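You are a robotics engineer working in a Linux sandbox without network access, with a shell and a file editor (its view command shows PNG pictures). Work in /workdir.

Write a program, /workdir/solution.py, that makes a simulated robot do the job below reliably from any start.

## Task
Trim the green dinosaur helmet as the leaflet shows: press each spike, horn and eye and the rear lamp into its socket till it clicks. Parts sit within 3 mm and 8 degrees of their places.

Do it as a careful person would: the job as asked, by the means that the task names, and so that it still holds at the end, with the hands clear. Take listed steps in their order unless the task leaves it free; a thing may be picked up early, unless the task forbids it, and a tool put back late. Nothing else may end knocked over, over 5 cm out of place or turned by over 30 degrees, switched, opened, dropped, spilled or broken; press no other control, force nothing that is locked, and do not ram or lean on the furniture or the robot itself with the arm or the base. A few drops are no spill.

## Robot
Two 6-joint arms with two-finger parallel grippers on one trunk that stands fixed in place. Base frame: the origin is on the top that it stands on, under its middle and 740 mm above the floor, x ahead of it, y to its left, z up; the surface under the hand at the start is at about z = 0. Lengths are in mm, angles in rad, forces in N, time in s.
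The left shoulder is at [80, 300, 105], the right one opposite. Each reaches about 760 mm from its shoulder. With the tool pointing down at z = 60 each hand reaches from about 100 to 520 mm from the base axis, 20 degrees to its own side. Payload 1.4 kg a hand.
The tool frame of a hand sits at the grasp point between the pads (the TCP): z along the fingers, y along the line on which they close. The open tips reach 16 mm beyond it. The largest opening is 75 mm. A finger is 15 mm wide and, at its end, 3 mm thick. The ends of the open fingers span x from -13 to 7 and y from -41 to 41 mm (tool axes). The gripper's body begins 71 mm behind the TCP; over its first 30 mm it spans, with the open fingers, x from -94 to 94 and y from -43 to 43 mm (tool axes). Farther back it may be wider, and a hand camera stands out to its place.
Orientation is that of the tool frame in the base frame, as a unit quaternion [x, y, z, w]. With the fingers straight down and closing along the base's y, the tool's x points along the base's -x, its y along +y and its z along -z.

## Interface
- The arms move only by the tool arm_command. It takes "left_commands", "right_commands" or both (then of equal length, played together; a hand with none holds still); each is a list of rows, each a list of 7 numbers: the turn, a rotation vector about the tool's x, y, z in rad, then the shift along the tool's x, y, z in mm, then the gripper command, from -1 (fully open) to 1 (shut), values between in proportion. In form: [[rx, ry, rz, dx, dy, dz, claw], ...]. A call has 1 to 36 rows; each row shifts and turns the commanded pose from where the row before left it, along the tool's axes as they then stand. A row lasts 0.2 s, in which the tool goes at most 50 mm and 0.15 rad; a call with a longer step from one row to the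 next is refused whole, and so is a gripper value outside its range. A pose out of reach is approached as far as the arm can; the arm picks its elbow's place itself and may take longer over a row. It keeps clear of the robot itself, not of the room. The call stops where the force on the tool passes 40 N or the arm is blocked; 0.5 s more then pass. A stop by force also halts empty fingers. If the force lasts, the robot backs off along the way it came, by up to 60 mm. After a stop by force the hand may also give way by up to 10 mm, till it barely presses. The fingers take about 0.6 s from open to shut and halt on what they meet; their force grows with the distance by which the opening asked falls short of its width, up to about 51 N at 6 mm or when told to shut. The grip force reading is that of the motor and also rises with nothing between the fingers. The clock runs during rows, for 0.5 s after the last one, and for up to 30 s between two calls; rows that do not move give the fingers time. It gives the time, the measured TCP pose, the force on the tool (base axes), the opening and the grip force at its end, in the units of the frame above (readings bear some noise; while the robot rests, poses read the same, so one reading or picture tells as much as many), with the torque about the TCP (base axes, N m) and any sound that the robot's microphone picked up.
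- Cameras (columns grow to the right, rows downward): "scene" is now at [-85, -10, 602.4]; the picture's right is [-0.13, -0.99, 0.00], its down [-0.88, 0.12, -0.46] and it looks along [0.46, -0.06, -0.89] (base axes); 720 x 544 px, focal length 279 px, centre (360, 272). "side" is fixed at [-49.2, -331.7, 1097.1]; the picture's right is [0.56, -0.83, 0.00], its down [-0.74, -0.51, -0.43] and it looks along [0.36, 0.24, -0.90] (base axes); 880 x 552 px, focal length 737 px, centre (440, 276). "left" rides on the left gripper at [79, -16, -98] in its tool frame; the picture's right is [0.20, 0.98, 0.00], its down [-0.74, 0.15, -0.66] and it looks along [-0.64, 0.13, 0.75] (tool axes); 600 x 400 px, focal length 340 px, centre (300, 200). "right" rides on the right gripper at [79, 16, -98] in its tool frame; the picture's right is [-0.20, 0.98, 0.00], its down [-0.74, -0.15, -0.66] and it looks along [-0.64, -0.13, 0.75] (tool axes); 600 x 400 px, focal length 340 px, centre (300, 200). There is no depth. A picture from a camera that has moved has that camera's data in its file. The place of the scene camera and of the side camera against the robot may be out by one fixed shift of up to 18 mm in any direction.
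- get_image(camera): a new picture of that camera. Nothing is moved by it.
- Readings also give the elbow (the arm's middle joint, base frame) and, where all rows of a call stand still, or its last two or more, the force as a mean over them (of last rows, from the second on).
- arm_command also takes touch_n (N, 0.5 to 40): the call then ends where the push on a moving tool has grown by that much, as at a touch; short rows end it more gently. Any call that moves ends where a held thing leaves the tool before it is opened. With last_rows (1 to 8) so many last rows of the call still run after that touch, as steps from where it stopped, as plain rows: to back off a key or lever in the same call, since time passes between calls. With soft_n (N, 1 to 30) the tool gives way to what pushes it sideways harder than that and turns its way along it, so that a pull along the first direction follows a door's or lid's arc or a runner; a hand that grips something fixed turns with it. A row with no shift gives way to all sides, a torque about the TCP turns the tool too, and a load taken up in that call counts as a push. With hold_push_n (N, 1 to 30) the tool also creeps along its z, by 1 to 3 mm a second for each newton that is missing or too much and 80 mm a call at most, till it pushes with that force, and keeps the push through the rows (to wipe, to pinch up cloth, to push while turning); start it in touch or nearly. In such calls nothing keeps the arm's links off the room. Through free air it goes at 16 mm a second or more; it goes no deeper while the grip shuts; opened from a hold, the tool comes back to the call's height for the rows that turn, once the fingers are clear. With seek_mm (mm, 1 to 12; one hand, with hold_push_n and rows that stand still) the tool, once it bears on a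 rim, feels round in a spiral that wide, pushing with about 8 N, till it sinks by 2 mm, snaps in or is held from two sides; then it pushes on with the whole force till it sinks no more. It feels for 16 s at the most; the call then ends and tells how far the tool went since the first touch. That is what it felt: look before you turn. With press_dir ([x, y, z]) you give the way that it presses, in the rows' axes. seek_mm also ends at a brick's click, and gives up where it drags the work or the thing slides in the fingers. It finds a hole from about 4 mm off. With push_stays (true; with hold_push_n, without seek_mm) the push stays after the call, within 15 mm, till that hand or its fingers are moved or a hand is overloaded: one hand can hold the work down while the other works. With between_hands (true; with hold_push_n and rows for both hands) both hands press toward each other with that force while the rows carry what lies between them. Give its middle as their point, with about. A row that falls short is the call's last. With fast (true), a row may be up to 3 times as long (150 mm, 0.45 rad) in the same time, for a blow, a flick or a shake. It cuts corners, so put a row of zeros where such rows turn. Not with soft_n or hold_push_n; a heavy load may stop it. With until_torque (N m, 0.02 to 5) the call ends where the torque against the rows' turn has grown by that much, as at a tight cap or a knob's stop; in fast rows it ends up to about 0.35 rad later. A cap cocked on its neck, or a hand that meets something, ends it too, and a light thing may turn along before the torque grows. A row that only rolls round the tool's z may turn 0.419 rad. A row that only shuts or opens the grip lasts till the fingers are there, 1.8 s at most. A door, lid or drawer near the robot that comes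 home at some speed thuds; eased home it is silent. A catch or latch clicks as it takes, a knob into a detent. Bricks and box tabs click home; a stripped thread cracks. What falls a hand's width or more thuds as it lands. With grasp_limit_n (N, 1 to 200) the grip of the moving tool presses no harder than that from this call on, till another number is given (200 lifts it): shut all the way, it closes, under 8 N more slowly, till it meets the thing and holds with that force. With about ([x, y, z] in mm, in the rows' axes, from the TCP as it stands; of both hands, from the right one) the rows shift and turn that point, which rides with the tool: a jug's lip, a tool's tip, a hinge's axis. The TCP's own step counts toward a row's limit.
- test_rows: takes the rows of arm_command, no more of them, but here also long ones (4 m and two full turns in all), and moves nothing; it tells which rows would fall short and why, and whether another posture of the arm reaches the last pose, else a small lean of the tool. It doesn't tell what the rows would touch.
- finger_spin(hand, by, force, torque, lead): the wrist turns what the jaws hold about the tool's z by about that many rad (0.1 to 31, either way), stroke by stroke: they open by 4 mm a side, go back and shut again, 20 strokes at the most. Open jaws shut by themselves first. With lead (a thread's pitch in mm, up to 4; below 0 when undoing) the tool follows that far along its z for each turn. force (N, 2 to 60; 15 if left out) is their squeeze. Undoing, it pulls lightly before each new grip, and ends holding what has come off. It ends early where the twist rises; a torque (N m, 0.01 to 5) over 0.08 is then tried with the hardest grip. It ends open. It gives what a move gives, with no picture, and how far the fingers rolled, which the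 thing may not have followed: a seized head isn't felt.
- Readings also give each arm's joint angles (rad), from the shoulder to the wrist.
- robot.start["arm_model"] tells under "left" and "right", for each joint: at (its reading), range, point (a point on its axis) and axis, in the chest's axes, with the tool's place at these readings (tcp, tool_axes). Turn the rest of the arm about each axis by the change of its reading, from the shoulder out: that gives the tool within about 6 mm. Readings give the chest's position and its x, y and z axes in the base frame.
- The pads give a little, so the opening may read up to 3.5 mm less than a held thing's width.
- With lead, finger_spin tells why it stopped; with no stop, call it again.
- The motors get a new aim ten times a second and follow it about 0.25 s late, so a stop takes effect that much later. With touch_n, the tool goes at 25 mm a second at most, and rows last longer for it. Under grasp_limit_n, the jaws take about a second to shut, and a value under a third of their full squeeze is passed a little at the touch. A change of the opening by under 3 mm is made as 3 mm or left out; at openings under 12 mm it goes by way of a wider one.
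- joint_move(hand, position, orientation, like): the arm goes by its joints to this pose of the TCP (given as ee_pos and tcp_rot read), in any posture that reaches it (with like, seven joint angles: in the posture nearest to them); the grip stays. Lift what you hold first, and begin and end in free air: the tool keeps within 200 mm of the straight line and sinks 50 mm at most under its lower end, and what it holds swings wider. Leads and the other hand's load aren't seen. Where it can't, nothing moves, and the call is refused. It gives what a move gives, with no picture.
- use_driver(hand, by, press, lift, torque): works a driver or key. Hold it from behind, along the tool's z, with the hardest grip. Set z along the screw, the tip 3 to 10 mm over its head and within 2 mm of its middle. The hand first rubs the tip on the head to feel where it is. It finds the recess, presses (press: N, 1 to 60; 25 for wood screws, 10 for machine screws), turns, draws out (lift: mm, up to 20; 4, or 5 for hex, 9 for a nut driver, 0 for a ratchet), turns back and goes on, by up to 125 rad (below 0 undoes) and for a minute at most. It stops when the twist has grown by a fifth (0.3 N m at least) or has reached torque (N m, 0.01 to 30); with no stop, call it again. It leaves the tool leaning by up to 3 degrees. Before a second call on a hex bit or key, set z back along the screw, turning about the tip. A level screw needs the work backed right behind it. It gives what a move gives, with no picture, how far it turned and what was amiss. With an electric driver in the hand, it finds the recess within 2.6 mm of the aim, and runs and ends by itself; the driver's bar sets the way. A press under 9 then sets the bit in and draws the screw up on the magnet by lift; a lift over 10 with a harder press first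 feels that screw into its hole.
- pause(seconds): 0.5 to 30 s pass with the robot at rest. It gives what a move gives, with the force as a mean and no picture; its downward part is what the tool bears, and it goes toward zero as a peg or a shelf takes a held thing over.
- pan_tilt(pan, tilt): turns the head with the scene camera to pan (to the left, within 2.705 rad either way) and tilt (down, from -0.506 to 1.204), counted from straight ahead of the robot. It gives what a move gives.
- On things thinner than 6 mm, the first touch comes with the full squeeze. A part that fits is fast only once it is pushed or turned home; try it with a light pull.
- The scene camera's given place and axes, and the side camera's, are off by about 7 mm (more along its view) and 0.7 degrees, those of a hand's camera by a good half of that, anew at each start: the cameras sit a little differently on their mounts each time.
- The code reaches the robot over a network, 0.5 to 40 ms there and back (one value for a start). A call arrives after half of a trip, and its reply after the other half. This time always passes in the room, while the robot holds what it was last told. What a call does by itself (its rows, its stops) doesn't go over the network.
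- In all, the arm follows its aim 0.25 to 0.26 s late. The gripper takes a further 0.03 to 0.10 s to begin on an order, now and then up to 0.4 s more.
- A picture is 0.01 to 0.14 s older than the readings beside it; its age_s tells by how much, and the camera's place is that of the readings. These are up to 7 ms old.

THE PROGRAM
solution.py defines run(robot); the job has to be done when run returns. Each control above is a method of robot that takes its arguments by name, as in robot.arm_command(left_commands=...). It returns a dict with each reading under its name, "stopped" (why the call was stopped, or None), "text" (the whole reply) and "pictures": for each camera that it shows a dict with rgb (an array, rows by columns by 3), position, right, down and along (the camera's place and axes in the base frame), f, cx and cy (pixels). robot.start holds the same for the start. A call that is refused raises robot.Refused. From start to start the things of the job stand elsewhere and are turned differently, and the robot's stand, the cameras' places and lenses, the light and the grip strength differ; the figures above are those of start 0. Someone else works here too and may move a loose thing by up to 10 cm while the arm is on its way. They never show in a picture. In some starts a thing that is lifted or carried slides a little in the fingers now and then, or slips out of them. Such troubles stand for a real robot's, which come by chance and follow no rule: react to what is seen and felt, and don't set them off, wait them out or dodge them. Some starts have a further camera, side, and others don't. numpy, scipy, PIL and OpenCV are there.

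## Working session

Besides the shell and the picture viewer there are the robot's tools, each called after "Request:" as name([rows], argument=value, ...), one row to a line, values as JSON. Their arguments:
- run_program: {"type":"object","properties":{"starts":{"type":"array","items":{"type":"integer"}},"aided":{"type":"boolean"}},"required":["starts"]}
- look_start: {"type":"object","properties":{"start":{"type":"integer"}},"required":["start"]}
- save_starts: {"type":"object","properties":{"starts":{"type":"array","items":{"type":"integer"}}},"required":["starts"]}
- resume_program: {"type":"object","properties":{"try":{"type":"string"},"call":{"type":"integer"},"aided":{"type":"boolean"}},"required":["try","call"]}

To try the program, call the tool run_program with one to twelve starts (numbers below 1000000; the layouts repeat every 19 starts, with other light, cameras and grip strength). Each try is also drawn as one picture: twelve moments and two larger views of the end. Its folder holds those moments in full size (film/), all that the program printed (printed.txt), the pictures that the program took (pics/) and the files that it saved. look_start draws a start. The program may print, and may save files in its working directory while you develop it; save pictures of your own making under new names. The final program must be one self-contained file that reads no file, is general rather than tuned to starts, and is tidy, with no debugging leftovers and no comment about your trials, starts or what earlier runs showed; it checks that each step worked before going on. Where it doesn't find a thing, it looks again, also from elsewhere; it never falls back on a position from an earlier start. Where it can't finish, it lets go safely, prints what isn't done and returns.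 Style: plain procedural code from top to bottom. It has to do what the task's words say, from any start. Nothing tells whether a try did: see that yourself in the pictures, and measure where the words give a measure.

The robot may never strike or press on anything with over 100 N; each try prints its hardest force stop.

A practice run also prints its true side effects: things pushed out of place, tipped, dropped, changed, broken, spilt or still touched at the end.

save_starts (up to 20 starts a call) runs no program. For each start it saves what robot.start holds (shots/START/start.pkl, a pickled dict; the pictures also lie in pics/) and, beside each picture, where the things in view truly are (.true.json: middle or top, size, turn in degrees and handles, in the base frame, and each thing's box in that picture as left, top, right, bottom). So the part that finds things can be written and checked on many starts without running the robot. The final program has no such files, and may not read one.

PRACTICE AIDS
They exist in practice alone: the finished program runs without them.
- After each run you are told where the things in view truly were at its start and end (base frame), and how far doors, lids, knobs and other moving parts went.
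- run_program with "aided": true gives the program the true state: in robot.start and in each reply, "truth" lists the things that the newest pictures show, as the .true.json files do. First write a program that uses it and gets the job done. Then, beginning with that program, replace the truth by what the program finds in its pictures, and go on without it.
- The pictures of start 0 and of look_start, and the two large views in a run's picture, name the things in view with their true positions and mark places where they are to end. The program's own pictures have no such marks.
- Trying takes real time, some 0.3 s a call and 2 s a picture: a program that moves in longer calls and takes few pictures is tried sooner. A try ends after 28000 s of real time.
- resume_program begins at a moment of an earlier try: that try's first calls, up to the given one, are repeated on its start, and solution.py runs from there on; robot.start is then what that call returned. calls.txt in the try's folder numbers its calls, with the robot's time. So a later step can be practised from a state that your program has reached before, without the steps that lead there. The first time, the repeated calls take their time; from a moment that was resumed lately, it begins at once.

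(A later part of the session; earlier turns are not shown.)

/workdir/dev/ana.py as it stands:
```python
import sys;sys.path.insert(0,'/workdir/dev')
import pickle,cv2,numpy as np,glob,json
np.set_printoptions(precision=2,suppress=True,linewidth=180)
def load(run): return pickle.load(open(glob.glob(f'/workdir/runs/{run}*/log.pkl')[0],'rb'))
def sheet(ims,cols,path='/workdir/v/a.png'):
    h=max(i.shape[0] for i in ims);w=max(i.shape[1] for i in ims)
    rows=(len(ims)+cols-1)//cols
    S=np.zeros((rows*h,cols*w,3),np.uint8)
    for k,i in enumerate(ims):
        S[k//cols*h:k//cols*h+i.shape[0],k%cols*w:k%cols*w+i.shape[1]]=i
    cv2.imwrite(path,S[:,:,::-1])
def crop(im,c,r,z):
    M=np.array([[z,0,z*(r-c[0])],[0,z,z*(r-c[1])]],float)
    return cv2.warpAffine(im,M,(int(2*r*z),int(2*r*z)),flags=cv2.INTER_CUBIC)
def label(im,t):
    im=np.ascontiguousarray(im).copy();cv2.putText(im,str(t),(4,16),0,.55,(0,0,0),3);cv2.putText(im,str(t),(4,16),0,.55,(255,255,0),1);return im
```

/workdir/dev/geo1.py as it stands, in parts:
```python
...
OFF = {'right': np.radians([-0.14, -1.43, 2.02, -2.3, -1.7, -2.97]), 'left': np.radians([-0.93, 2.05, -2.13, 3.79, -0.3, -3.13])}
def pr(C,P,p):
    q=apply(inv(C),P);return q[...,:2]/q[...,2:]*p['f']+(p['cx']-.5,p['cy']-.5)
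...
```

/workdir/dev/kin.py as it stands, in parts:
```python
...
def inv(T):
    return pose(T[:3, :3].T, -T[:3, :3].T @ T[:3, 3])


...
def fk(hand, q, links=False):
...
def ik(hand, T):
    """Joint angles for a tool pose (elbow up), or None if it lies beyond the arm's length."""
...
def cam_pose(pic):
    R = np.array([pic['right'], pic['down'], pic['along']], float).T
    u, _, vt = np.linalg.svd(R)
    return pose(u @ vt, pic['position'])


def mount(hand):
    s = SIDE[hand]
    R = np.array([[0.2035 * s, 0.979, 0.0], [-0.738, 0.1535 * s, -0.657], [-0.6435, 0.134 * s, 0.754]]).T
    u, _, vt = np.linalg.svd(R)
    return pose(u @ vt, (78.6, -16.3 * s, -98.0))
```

```bash
cd /workdir/dev; python -c "
from ana import *
from geo1 import *
L=load('004')
names={'small':('small',(209,52,6)),'medium':('medium',(229,168,6)),'tall':('tall',(408,80,33)),'eye':('eye',(460,160,16)),'horn':('horn',(351,320,25)),'lamp':('lamp',(585,2,15)),'horn2':('horn',(396,-596,9))}
ims=[]
for i in range(22):
    t,c,r=L[i];p=r['pictures'][c]
    C=fk(c,ik(c,cam_pose(p)@inv(mount(c)))+OFF[c])@mount(c)
    u=pr(C,np.array(names[t][1],float),p)
    ims.append(label(crop(p['rgb'],u,60,2.6),f'{i} {t} {np.linalg.norm(C[:3,3]-names[t][1]):.0f}'))
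sheet(ims,6)
"
```

```text
(no output)
```

View /workdir/v/a.png

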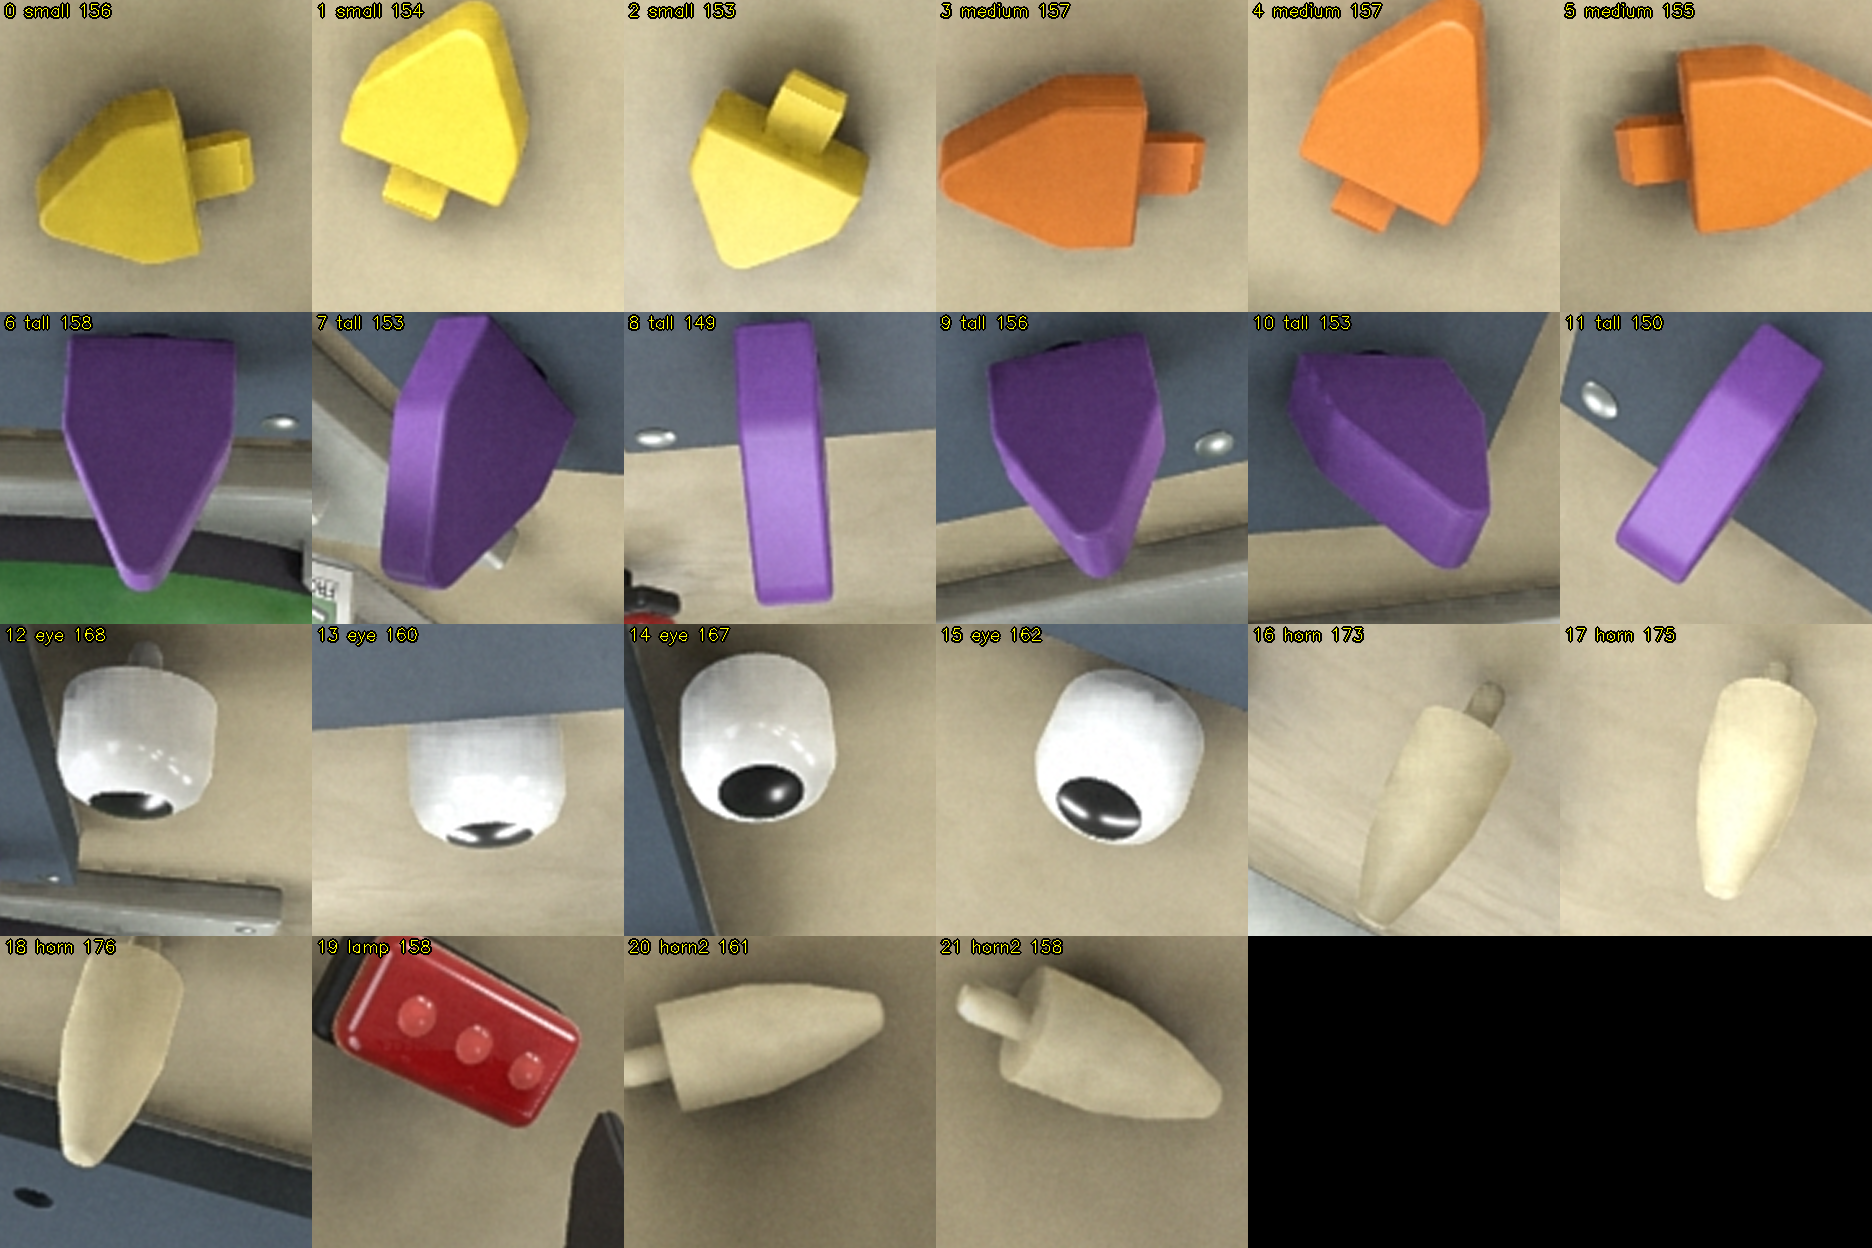

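```bash
mkdir -p /workdir/src; cd /workdir/src
cat > s1_geometry.py <<'EOF'
"""Trim the dinosaur helmet: find every part, bring it into a grip that suits its socket and press it home.

Lengths are in mm and angles in rad. A pose is a 4 x 4 matrix; most helpers also take stacks of them.
"""
import itertools
from types import SimpleNamespace as Record

import cv2
import numpy as np
from scipy.spatial import ConvexHull
from scipy.spatial.transform import Rotation


class Setback(Exception):
    """A step did not work; the caller looks again and tries anew."""


# ---------------------------------------------------------------- poses

EX, EY, EZ = np.eye(3)
DOWN = np.diag([-1.0, 1.0, -1.0])


def norm(v):
    return np.linalg.norm(v, axis=-1)


def unit(v):
    v = np.asarray(v, float)
    return v / np.maximum(norm(v), 1e-12)[..., None]


def skew(v):
    return np.cross(np.eye(3), np.asarray(v, float)[..., None, :])


def rot(axis, angle=1.0):
    """Rotation matrix for the rotation vector axis * angle."""
    v = np.asarray(axis, float) * np.asarray(angle, float)[..., None]
    half_turns, K = norm(v)[..., None, None] / np.pi, skew(v)
    return np.eye(3) + np.sinc(half_turns) * K + 0.5 * np.sinc(half_turns / 2) ** 2 * (K @ K)


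def rotvec(R):
    return Rotation.from_matrix(R.reshape(-1, 3, 3)).as_rotvec().reshape(R.shape[:-1])


def pose(R=np.eye(3), p=(0, 0, 0)):
    p = np.asarray(p, float)
    T = np.zeros(np.broadcast_shapes(R.shape[:-2], p.shape[:-1]) + (4, 4))
    T[..., :3, :3], T[..., :3, 3], T[..., 3, 3] = R, p, 1.0
    return T


def inv(T):
    R = np.swapaxes(T[..., :3, :3], -1, -2)
    return pose(R, -(R @ T[..., :3, 3:])[..., 0])


def apply(T, points):
    return np.asarray(points, float) @ np.swapaxes(T[..., :3, :3], -1, -2) + (
        T[..., None, :3, 3] if np.ndim(points) > 1 else T[..., :3, 3])


def frame(origin, z, x=EX):
    """Pose with its z axis along z and its x axis as near to x as can be."""
    z = unit(z)
    y = unit(np.cross(z, x))
    return pose(np.stack(np.broadcast_arrays(np.cross(y, z), y, z), -1), origin)


def shifted(T, shift):
    return pose(T[..., :3, :3], T[..., :3, 3] + shift)


def nudged(T, step):
    """T turned about its own origin by step[:3] and shifted by step[3:], both in base axes."""
    return pose(rot(step[..., :3]) @ T[..., :3, :3], T[..., :3, 3] + step[..., 3:])


def step_between(A, B):
    """The step that nudges A to B."""
    turn = rotvec(B[..., :3, :3] @ np.swapaxes(A[..., :3, :3], -1, -2))
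    return np.concatenate([turn, B[..., :3, 3] - A[..., :3, 3]], -1)


def lever(offset):
    """Matrix that gives a rigid step as it is felt at a point that far away."""
    return np.block([[np.eye(3), np.zeros((3, 3))], [-skew(offset), np.eye(3)]])


def spread(turn, shift):
    """Covariance of a step from its standard deviations."""
    return np.diag(np.r_[np.broadcast_to(turn, 3), np.broadcast_to(shift, 3)] ** 2.0)


def grid(*axes):
    return np.array(list(itertools.product(*axes)), float)


def circle(count):
    angles = np.arange(count) * 2 * np.pi / count
    return np.c_[np.cos(angles), np.sin(angles)]


# ---------------------------------------------------------------- arm kinematics

SIDES = {'left': 1.0, 'right': -1.0}
JOINT_LOW = np.array([-2.583, -1.536, 0.035, -1.536, 0.035, -2.059])
JOINT_HIGH = np.array([3.019, 2.059, 3.054, 1.536, 3.107, 2.059])
UPPER_ARM, FOREARM, FOREARM_BEND = 264.0, np.hypot(245.0, 60.0), np.arctan2(60.0, 245.0)
SHOULDER_OFFSET, WRIST_LINK, WRIST_TO_TCP = 20.0, 74.0, np.array([44.0, 0.0, 166.3])


def arm_root(side):
    return np.array([60.0, 300.0 * side, 105.0])


def forward(side, q):
    """Tool pose, and the places of shoulder, elbow, wrist bend and wrist centre."""
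    q = np.moveaxis(np.asarray(q, float), -1, 0)
    swing = rot(EZ, -side * q[0])

    def link(length, angle):
        return length * (np.sin(angle)[..., None] * swing[..., 0] + np.cos(angle)[..., None] * EZ)

    pitch = q[1] + q[2] + q[3]
    shoulder = arm_root(side) + SHOULDER_OFFSET * swing[..., 0]
    elbow = shoulder + link(UPPER_ARM, q[1])
    bend = elbow + link(FOREARM, q[1] + q[2] - FOREARM_BEND)
    wrist = bend + link(WRIST_LINK, pitch)
    R = swing @ rot(EY, pitch - np.pi) @ rot(EX, side * (q[4] - np.pi / 2)) @ rot(EZ, side * q[5]) @ DOWN
    return pose(R, wrist + R @ WRIST_TO_TCP), np.stack([shoulder, elbow, bend, wrist], -2)


def inverse(side, T):
    """Joint angles with the elbow up for a tool pose; not a number where the arm is too short."""
    R = T[..., :3, :3]
    x, y, z = np.moveaxis(T[..., :3, 3] - R @ WRIST_TO_TCP - arm_root(side), -1, 0)
    swing = np.arctan2(y, x)
    ahead = np.cos(swing) * R[..., 0, 2] + np.sin(swing) * R[..., 1, 2]
    lean = np.arcsin(np.clip(np.cos(swing) * R[..., 1, 2] - np.sin(swing) * R[..., 0, 2], -1, 1))
    pitch = (np.arctan2(ahead, R[..., 2, 2]) + 0.3) % (2 * np.pi) - 0.3
    out = np.hypot(x, y) - SHOULDER_OFFSET - WRIST_LINK * np.sin(pitch)
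    up = z - WRIST_LINK * np.cos(pitch)
    cosine = (out ** 2 + up ** 2 - UPPER_ARM ** 2 - FOREARM ** 2) / (2 * UPPER_ARM * FOREARM)
    elbow = np.arccos(np.where(abs(cosine) < 0.98, cosine, np.nan))
    lift = np.arctan2(out, up) - np.arctan2(FOREARM * np.sin(elbow), UPPER_ARM + FOREARM * np.cos(elbow))
    across = np.stack([np.cos(swing) * np.cos(pitch), np.sin(swing) * np.cos(pitch), -np.sin(pitch)], -1)
    roll = np.arctan2(-(across * R[..., 1]).sum(-1) * -1, (across * R[..., 0]).sum(-1))
    elbow = elbow + FOREARM_BEND
    return np.stack([-side * swing, lift, elbow, pitch - lift - elbow, np.pi / 2 + side * lean, side * roll], -1)


def jacobian(side, q):
    """Step of the tool per rad of each joint."""
    q = np.asarray(q)[..., None, :]
    steps = step_between(forward(side, q)[0], forward(side, q + 1e-5 * np.eye(6))[0])
    return np.swapaxes(steps, -1, -2) / 1e-5
EOF
cd /workdir; python - <<'EOF'
import sys; sys.path.insert(0,'dev'); sys.path.insert(0,'src')
import kin, s1_geometry as g, numpy as np, time, scipy
print(scipy.__version__, np.__version__)
rng=np.random.default_rng(0)
for h,s in g.SIDES.items():
    q=rng.uniform([-1.5,-.3,.7,-1.5,.4,-2],[1.5,1.4,2.2,1.5,2.7,2],(2000,6))
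    T,L=g.forward(s,q)
    print(max(abs(T[i]-kin.fk(h,q[i])).max() for i in range(50)))
    q2=g.inverse(s,T); e=abs(q2-q); print(np.nanmedian(e,0), np.nanmean(e.max(1)>1e-6))
q=rng.uniform(-1,1,(100000,6));t=time.time();T,_=g.forward(1,q);print(time.time()-t);t=time.time();g.inverse(1,T);print(time.time()-t)
print(g.skew([1,2,3])@np.array([0,1,0.]),np.cross([1,2,3],[0,1,0]))
EOF
```

```text
1.16.1 2.3.5
1.7053025658242404e-13
[5.55111512e-17 1.94289029e-16 2.22044605e-16 2.22044605e-16
 0.00000000e+00 1.11022302e-16] 0.011
2.2737367544323206e-13
[5.55111512e-17 1.66533454e-16 2.22044605e-16 2.22044605e-16
 0.00000000e+00 1.11022302e-16] 0.0085
0.28975582122802734
0.060945749282836914
[-3.  0.  1.] [-3  0  1]
```

```bash
cd /workdir/dev; python -c "
from ana import *
L=load('004')
ims=[]
for i in (25,26,30,31,35,36):
    im=L[i][2]['pictures']['left']['rgb']; ims.append((255*(im/255)**.6).astype(np.uint8))
for i in (22,23): ims.append(L[i][2]['pictures']['right']['rgb'])
ims.append(L[12][2]['pictures']['left']['rgb'])
sheet(ims,3)
"
```

```text
(no output)
```

View /workdir/v/a.png

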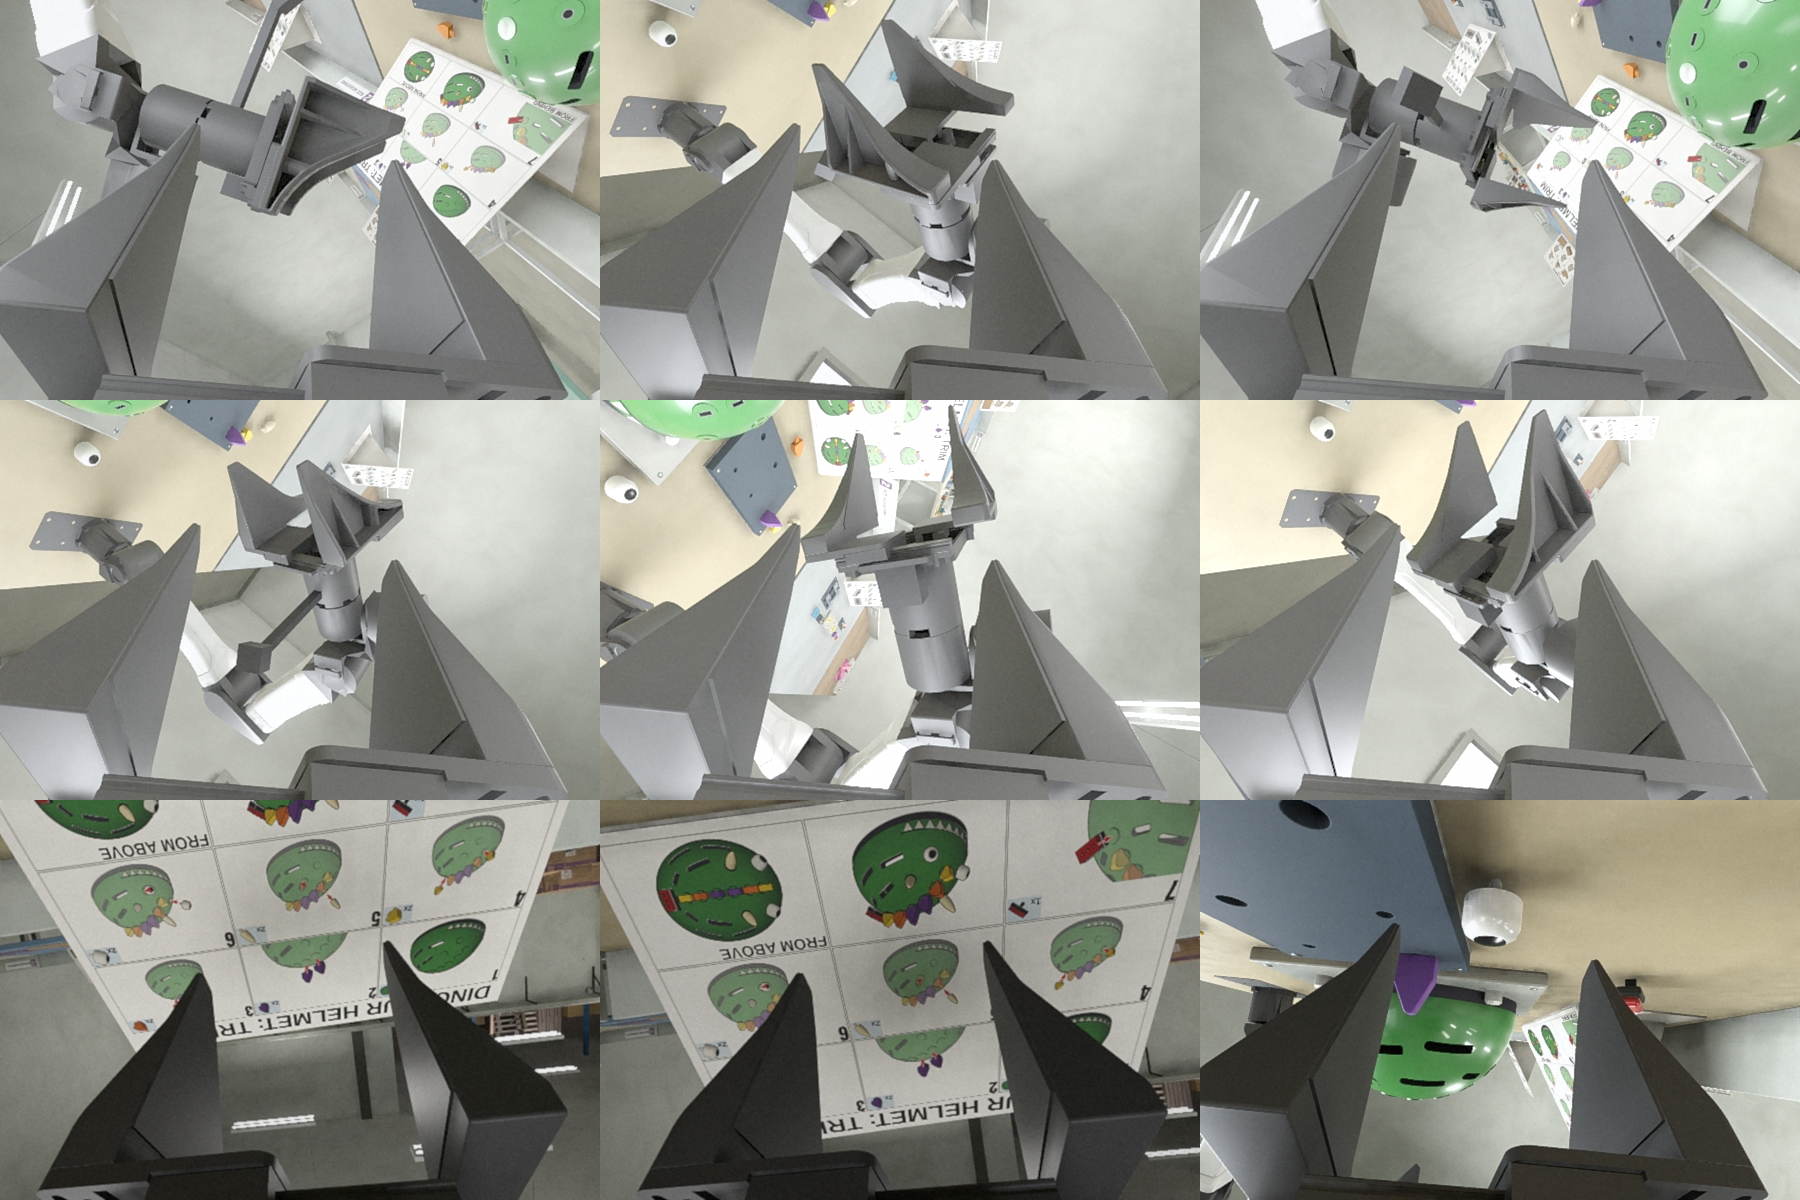

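```bash
cd /workdir/dev; cat > col.py <<'EOF'
from ana import *
ims=[]
for s in range(19):
    d=pickle.load(open(f'../shots/{s}/start.pkl','rb'))
    row=[]
    for c in ('scene','left','right'):
        im=d['pictures'][c]['rgb'].astype(float)
        r,g,b=im.transpose(2,0,1)+1
        m=(r>g)&(g>b*1.08)&(g>b)&(r<g*1.25)&(b>.5*g)&(g>70)
        t=np.median(im[m],0)
        gr=cv2.cvtColor(d['pictures'][c]['rgb'],cv2.COLOR_RGB2GRAY).astype(np.float32)
        n=np.median(abs(gr-cv2.GaussianBlur(gr,(0,0),1.5))[m])*1.48
        row.append(f"{t[1]:4.0f} {t[0]/t[1]:.2f} {t[2]/t[1]:.2f} n{n:.1f} f{d['pictures'][c]['f']:.0f}")
    print(s,' | '.join(row), 'side' in d['pictures'])
    if s in (1,2,3,5,8,11): ims.append(d['pictures']['scene']['rgb'][40:440,50:670])
for s in (1,2,3): ims.append(pickle.load(open(f'../shots/{s}/start.pkl','rb'))['pictures']['right']['rgb'])
sheet(ims,3)
EOF
python col.py
```

```text
0  124 1.03 0.85 n0.8 f279 |  186 1.06 0.82 n1.4 f340 |  165 1.08 0.81 n1.8 f340 True
1  135 1.07 0.81 n2.0 f326 |  195 1.09 0.79 n1.0 f340 |  208 1.03 0.83 n0.9 f340 True
2  162 1.04 0.86 n1.1 f313 |  197 1.06 0.85 n1.2 f340 |  138 1.09 0.80 n1.1 f340 True
3  181 1.06 0.82 n0.9 f370 |  188 1.06 0.84 n2.0 f340 |  117 1.06 0.83 n2.2 f340 True
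4  183 1.07 0.84 n2.3 f335 |  161 1.12 0.80 n1.8 f340 |  157 1.04 0.85 n1.0 f340 True
5  187 1.03 0.83 n2.1 f330 |  169 1.11 0.80 n0.8 f340 |  153 1.08 0.80 n2.3 f340 True
6  189 1.03 0.81 n0.9 f332 |  187 1.12 0.84 n1.5 f340 |  133 1.08 0.80 n1.0 f340 True
7  131 1.08 0.80 n1.6 f282 |  175 1.09 0.81 n1.2 f340 |  168 1.06 0.83 n1.4 f340 True
8  184 1.07 0.83 n1.0 f320 |  176 1.13 0.79 n1.9 f340 |  133 1.07 0.78 n1.8 f340 True
9  185 1.06 0.82 n2.5 f315 |  201 1.07 0.83 n0.8 f340 |  153 1.06 0.78 n1.1 f340 True
10  147 1.06 0.84 n1.7 f300 |  155 1.07 0.82 n0.9 f340 |  193 1.08 0.80 n2.3 f340 True
11  185 1.04 0.84 n1.3 f322 |  205 1.06 0.83 n1.5 f340 |  151 1.07 0.83 n2.3 f340 True
12  151 1.05 0.85 n1.9 f283 |  171 1.06 0.81 n1.4 f340 |  170 1.08 0.82 n0.9 f340 True
13  153 1.07 0.84 n2.1 f329 |  188 1.07 0.81 n1.2 f340 |  162 1.06 0.83 n1.5 f340 True
14  170 1.06 0.83 n1.4 f359 |  175 1.10 0.81 n1.5 f340 |  158 1.06 0.82 n1.3 f340 True
15  143 1.04 0.84 n0.9 f324 |  174 1.04 0.82 n1.6 f340 |  181 1.10 0.79 n1.1 f340 True
16  148 1.15 0.80 n1.8 f353 |  178 1.15 0.79 n1.8 f340 |  132 1.14 0.80 n1.2 f340 True
17  159 1.06 0.82 n1.1 f323 |  178 1.04 0.82 n2.1 f340 |  179 1.07 0.80 n2.3 f340 True
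18  205 1.05 0.85 n1.6 f343 |  167 1.11 0.80 n0.8 f340 |  194 1.07 0.82 n2.1 f340 True
```

View /workdir/v/a.png

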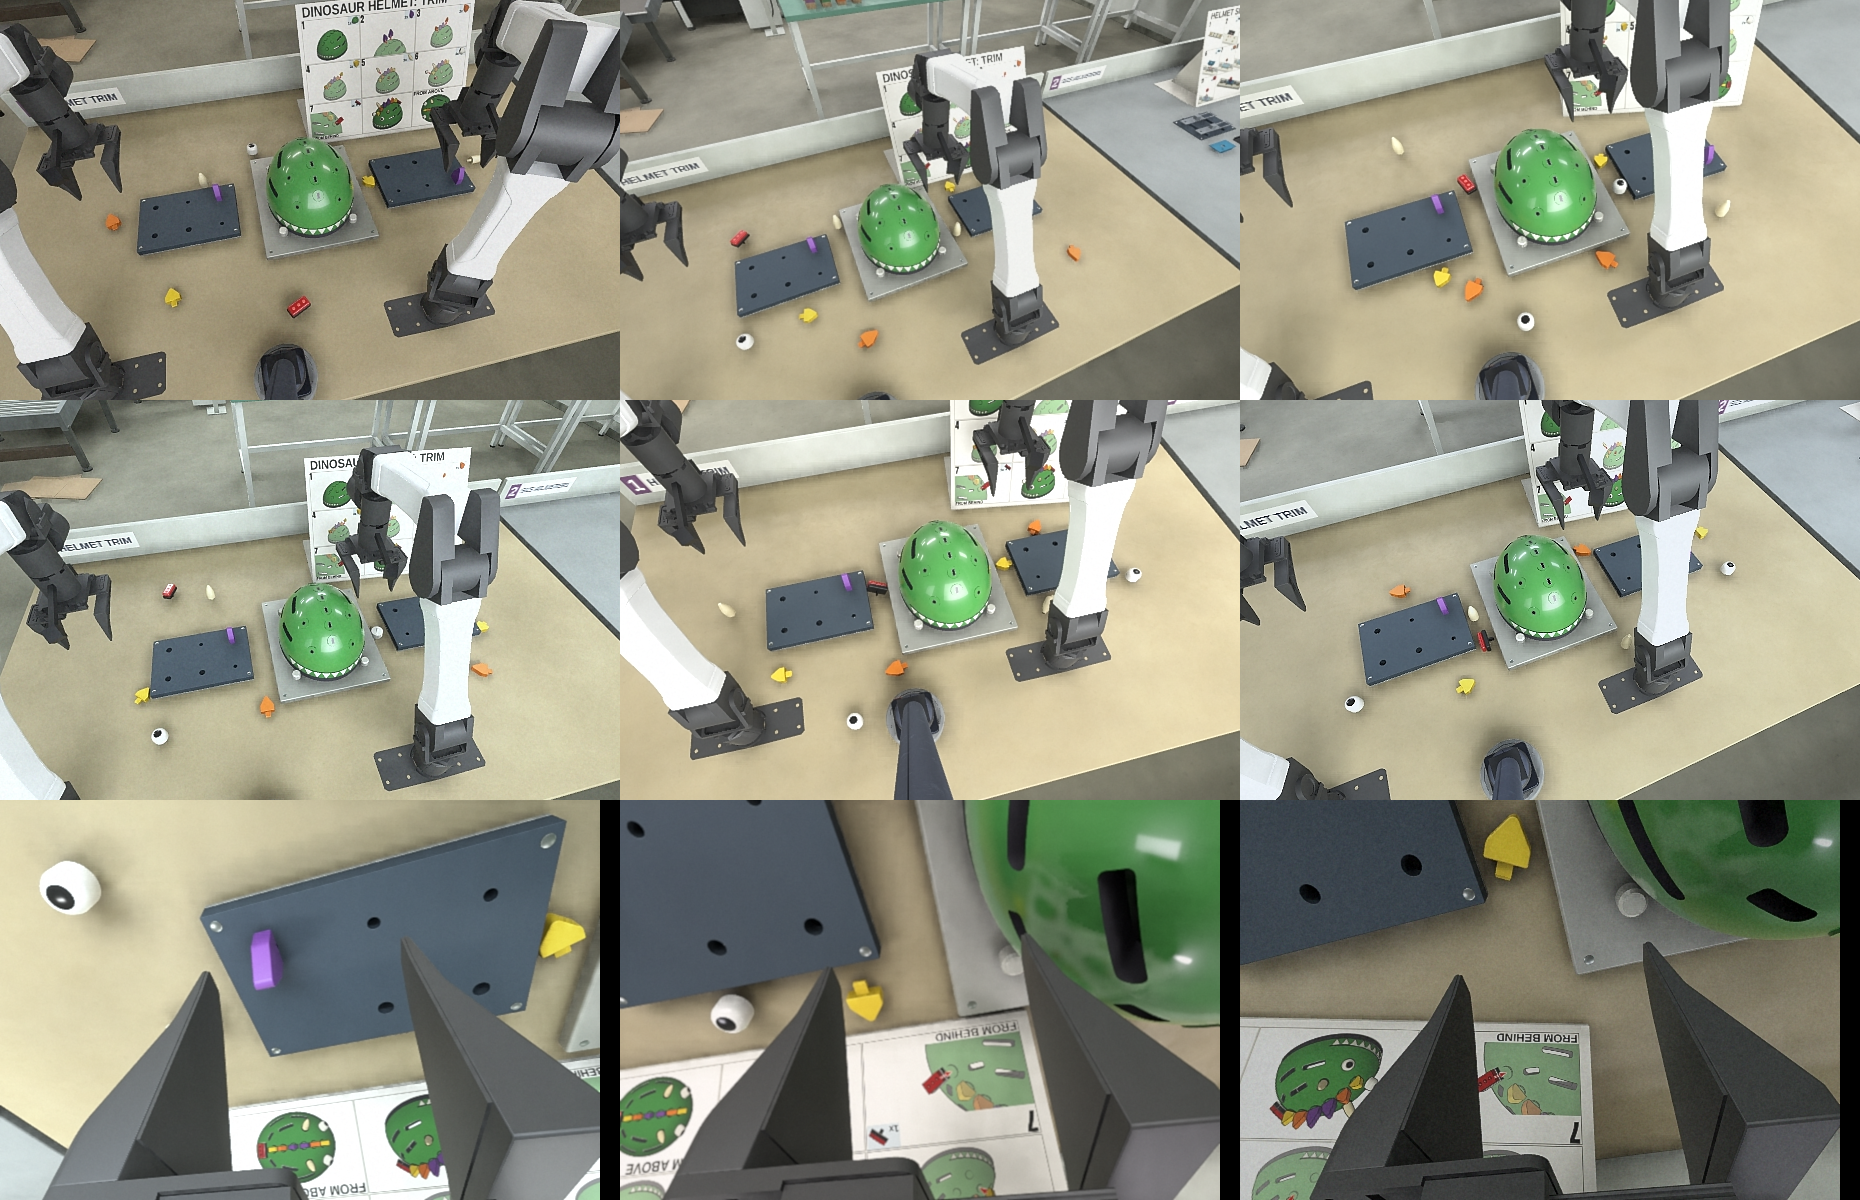

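```bash
cd /workdir/src
sed -i 's/roll = np.arctan2(-(across \* R\[..., 1\]).sum(-1) \* -1, /roll = np.arctan2((across * R[..., 1]).sum(-1), /' s1_geometry.py
cat > s2_shapes.py <<'EOF'


# ---------------------------------------------------------------- shapes
# A shape is a list of convex pieces. A flat piece (a mark) is only seen; a solid one also stands in the way.

def solid(points, paint=None):
    hull = ConvexHull(points)
    a, b, c = hull.points[hull.simplices].transpose(1, 0, 2)
    normals = hull.equations[np.argsort(-norm(np.cross(b - a, c - a))), :3]
    normals = np.r_[np.eye(3), -np.eye(3), normals]
    normals = normals[np.unique(np.round(normals * 3.4), axis=0, return_index=True)[1]]
    corners = hull.points[hull.vertices]
    return Record(points=corners, paint=paint, facing=None, normals=normals, reach=(corners @ normals.T).max(0))


def mark(T, outline, paint):
    return Record(points=apply(T, np.c_[outline, np.zeros(len(outline))]), paint=paint, facing=T[:3, 2])


def rounded(half_x, half_y, radius):
    """Outline of a rectangle with round corners."""
    rim = circle(16) @ rot(EZ, np.pi / 16)[:2, :2]
    return np.sign(rim) * (half_x - radius, half_y - radius) + rim * radius * 1.02


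def stack(*layers):
    """Corners of a body from its outlines at several heights."""
    return np.vstack([np.c_[outline, np.full(len(outline), z)] for outline, z in layers])


def turned(*profile):
    return stack(*[(circle(24) * radius, z) for radius, z in profile])


def box(low, high):
    return grid(*zip(low, high))


def solids(shape):
    return [piece for piece in shape if piece.facing is None]


def corners(shape):
    return np.vstack([piece.points for piece in solids(shape)])


def body(shape, T, cov=None, **more):
    return Record(shape=shape, T=T, cov=cov, **more)


# A part's origin is the middle of its foot, its peg points along -z and x is to lie along the crest.
PEG = 11.0


def tab(paint):
    return solid(stack((rounded(5.0, 2.0, 0.01), 0), (rounded(5.0, 2.0, 0.01), 1 - PEG),
                       (rounded(4.2, 1.2, 0.01), -PEG)), paint)


def peg(paint):
    return solid(turned((3.0, 0), (3.0, 1 - PEG), (2.2, -PEG)), paint)


def spike_shape(height, paint):
    tip = circle(12)[:7] * 3.4 + (0, height - 3.4)
    outline = np.r_[[(13.3, 0), (-13.3, 0), (14.0, 0.36 * height), (-14.0, 0.36 * height)], tip]
    return [solid(stack((outline, -6.0), (outline, 6.0))[:, [0, 2, 1]], paint), tab(paint)]


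def spike_kind(name, height, paint):
    shoulder = 0.36 * height
    face = grid(np.arange(-12, 13, 2), np.arange(1, height, 2))
    face = face[abs(face[:, 0]) < 3 + 11 * (height - face[:, 1]) / (height - shoulder)]
    edge = grid(np.arange(-5, 6, 2), shoulder + np.arange(-4, 3, 2))
    rests = [rot(EX, np.pi / 2), rot(EY, np.pi / 2 + np.arctan2(10.8, height - shoulder - 2)), rot(EY, np.pi / 2)]
    return Record(name=name, paint=paint, height=height, shape=spike_shape(height, paint), round=False, rests=rests,
                  pinches=[(EY, 12.0, face), (EX, 28.0, edge)])


def horn_kind():
    shape = [solid(turned((9.0, 0), (9.5, 12), (7.6, 24), (3.6, 37.5), (2.0, 39)), 'cream'), peg('cream')]
    rests = [np.eye(3)] + [rot(EY, np.radians(tilt)) for tilt in (68, 90, 102)]
    return Record(name='horn', paint='cream', height=39.0, shape=shape, round=True, rests=rests,
                  pinches=[(EY, 19.0, grid((-1, 1), np.arange(3, 16, 2)))])


def eye_kind():
    shape = [solid(turned((12.6, 0), (13.5, 9), (13.0, 13), (10.5, 17.5), (6.5, 20)), 'white'), peg('white'),
             mark(pose(p=(0, 0, 19.8)), circle(24) * 7.0, 'black')]
    rests = [rot(EY, np.radians(tilt)) for tilt in (0, 47, 87, 99, 180)]
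    return Record(name='eye', paint='white', height=20.0, shape=shape, round=True, rests=rests,
                  pinches=[(EY, 27.0, grid((-1, 1), np.arange(3, 14, 2)))])


def lamp_kind():
    shape = [solid(stack((rounded(11, 21, 3), 0), (rounded(11, 21, 3), 7)), 'black'),
             solid(stack((rounded(10.5, 20.5, 4), 7), (rounded(10.5, 20.5, 4), 15), (rounded(9, 19, 3), 17)), 'red'),
             tab('black')]
    rests = [np.eye(3), rot(EX, np.radians(28)), rot(EY, np.pi / 2), rot(EX, np.pi / 2), rot(EX, np.pi)]
    return Record(name='lamp', paint='red', height=18.0, shape=shape, round=False, rests=rests,
                  pinches=[(EY, 42.0, grid(np.arange(-7, 8, 2), np.arange(1, 14, 2))),
                           (EX, 22.0, grid(np.arange(-9, 10, 2), np.arange(1, 14, 2)))])


TALL, MEDIUM = spike_kind('tall spike', 41.0, 'purple'), spike_kind('medium spike', 33.0, 'orange')
SMALL = spike_kind('small spike', 26.0, 'yellow')
HORN, EYE, LAMP = horn_kind(), eye_kind(), lamp_kind()
KINDS = [TALL, MEDIUM, SMALL, HORN, EYE, LAMP]

# The helmet's origin is on the table under its middle; its teeth are at -x. The steps are in the leaflet's order.
SHELL_AXES, SHELL_MIDDLE = np.array([116.8, 94.8, 112.9]), np.array([0.0, 0.0, 26.9])
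CREST = [pose(rot(EY, tilt), (x, 0, z)) for x, z, tilt in [
    (-81.32, 109.86, -0.75), (-55.67, 127.61, -0.48), (-26.03, 138.2, -0.21), (5.54, 140.88, 0.04),
    (36.73, 135.44, 0.30), (65.26, 122.27, 0.57), (91.75, 99.3, 0.87)]]
STEPS = ([(TALL, CREST[2]), (TALL, CREST[3]), (MEDIUM, CREST[1]), (MEDIUM, CREST[4]),
          (SMALL, CREST[0]), (SMALL, CREST[5])]
         + [(HORN, frame((-35.35, 46.75 * side, 120.87), (-0.35, 0.69 * side, 1))) for side in (1, -1)]
         + [(EYE, frame((-84.21, 41.53 * side, 90.33), (-1.26, 0.91 * side, 1))) for side in (1, -1)]
         + [(LAMP, CREST[6])])
VENTS = [((22.43, 54.72, 115.29), (0.180, 0.652, 0.737), (-0.966, 0.258, 0.007), 22.99),
         ((70.98, 35.75, 105.20), (0.590, 0.430, 0.683), (0.600, -0.799, -0.015), 12.17),
         ((-20.39, 79.11, 83.73), (-0.152, 0.882, 0.445), (-0.985, -0.171, 0.0), 24.82),
         ((48.98, 73.96, 76.66), (0.371, 0.839, 0.398), (-0.915, 0.403, 0.0), 24.96)]


def helmet_shape():
    rings = [(np.cos(a) * circle(72) * SHELL_AXES[:2], np.sin(a) * SHELL_AXES[2])
             for a in np.radians(np.arange(-5, 90, 5))]
    shape = [solid(stack(*rings) + SHELL_MIDDLE, 'green')]
    shape += [mark(T, circle(16) * 4.13 if kind.round else rounded(6.37, 3.07, 0.5), 'socket') for kind, T in STEPS]
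    for (middle, normal, along, length), side in itertools.product(VENTS, (1, -1)):
        T = frame(*np.array([middle, normal, along]) * (1, side, 1))
        vent = mark(T, rounded(length, 4.75, 3.6), 'vent')
        shape.append(vent)
    return shape


HELMET = helmet_shape()
PLATE = [solid(box((-137.8, -118.1, 0), (137.8, 118.1, 14.5)), 'grey')]
TRAY_TOP = 18.0
TRAY = [solid(box((-72.5, -105, 0), (72.5, 105, TRAY_TOP)), 'blue')]
LEAFLET = [solid(grid((-210, 210), (0,), (0,))[:, [1, 0, 2]].repeat(3, 0)
                 + np.tile([(-97, 0, 0), (40, 0, 266), (97, 0, 0)], (2, 1)))]
POSTS = [solid(turned((10, 0), (10, 36)) + (x, y, 0)) for x, y in grid((-90, 90), (-75, 75))]
ROBOT_STAND = [solid(turned((55, 0), (55, 90))), solid(np.r_[turned((30, 0)), turned((30, 560)) - (90, 0, 0)]),
               solid(turned((80, 520), (80, 680)) - (90, 0, 0))]
ROBOT_STAND += [solid(points + (60, 300 * side, 0)) for side in (1, -1)
                for points in (box((-40, -102, 0), (40, 102, 6)), turned((48, 0), (62, 150)))]
EOF
cat > s3_room.py <<'EOF'


# ---------------------------------------------------------------- clearance
# The arm is a set of balls (x, y, z, radius) whose radii include a safety margin.

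FINGER_LEVELS = [(15.5, -4, 3.0), (10, -9, 3.5), (-1, -18.5, 5.7), (-11, -28, 8.0), (-33, -47, 16.0),
                 (-54, -84, 25.0), (-64, -94, 25.0)]
FINGER_FRONT = 7.0
GRIPPER_BALLS = np.r_[np.c_[grid((-82, -57, -32, -7), (-30, 0, 30), (-83,)), np.full(12, 18)],
                      [(-44, 0, z, 37) for z in (-115, -145, -175)],
                      [(x, 0, z, r) for x, z, r in ((5, -130, 16), (30, -122, 17), (55, -114, 20), (84, -105, 22))]]
FAR = 40.0


def finger_section(z):
    """Back edge and thickness of a finger at that depth."""
    depth, back, thickness = np.array(FINGER_LEVELS[::-1]).T
    return np.interp(z, depth, back), np.interp(z, depth, thickness)


def finger_balls():
    balls = []
    for z in (14, 9.5, 4, -3, -12, -24, -38, -56):
        back, thickness = finger_section(z)
        radius = thickness / 2
        balls += [(x, radius, z, radius + 0.8 + (14 - z) * 0.05)
                  for x in np.linspace(FINGER_FRONT - radius, back + radius, 3 if z > 5 else 4)]
    return np.array(balls)


FINGER_BALLS = finger_balls()


def hand_balls(side, opening):
    finger = FINGER_BALLS + (0, opening / 2, 0, 0)
    gripper = GRIPPER_BALLS.copy()
    gripper[:, 1] -= side * 0.2 * np.maximum(gripper[:, 0], 0)
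    return np.r_[finger, finger * (1, -1, 1, 1), gripper]


def arm_balls(side, q, tool_balls):
    """Middles and radii of the balls of an arm, from the tool's to those of the upper arm."""
    T, links = forward(side, q)
    blend = [(0, 0, 0, 1), (0, 0, 0.5, 0.5)] + [(0, t, 1 - t, 0) for t in np.linspace(0, 1, 6)]
    blend += [(t, 1 - t, 0, 0) for t in (0.2, 0.4, 0.6)]
    radii = [46, 46, 46, 42, 42, 46, 52, 56, 50, 46, 46]
    return np.concatenate([apply(T, tool_balls[:, :3]), blend @ links], -2), np.r_[tool_balls[:, 3], radii]


def clearance(middles, radii, obstacles, far=FAR):
    """Least gap between each set of balls and the table or the obstacles, up to far."""
    flat = middles.reshape(-1, 3).astype(np.float32)
    radius = np.broadcast_to(radii, middles.shape[:-1]).ravel().astype(np.float32)
    gaps = np.minimum(flat[:, 2] - radius, far)
    x, y, z, reach = *np.ascontiguousarray(flat.T), radius + far
    for thing in obstacles:
        for piece in solids(thing.shape):
            placed = apply(thing.T, piece.points)
            low, high = placed.min(0), placed.max(0)
            near = np.flatnonzero(z - reach < high[2])
            for axis, values in enumerate((x, y)):
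                near = near[abs(values[near] - (low + high)[axis] / 2) < (high - low)[axis] / 2 + reach[near]]
            if len(near):
                normals = (piece.normals @ thing.T[:3, :3].T).astype(np.float32)
                levels = (piece.reach + normals @ thing.T[:3, 3]).astype(np.float32)
                gaps[near] = np.minimum(gaps[near], (normals @ flat[near].T - levels[:, None]).max(0) - radius[near])
    return gaps.reshape(middles.shape[:-1]).min(-1)
EOF
```

```text
(no output)
```

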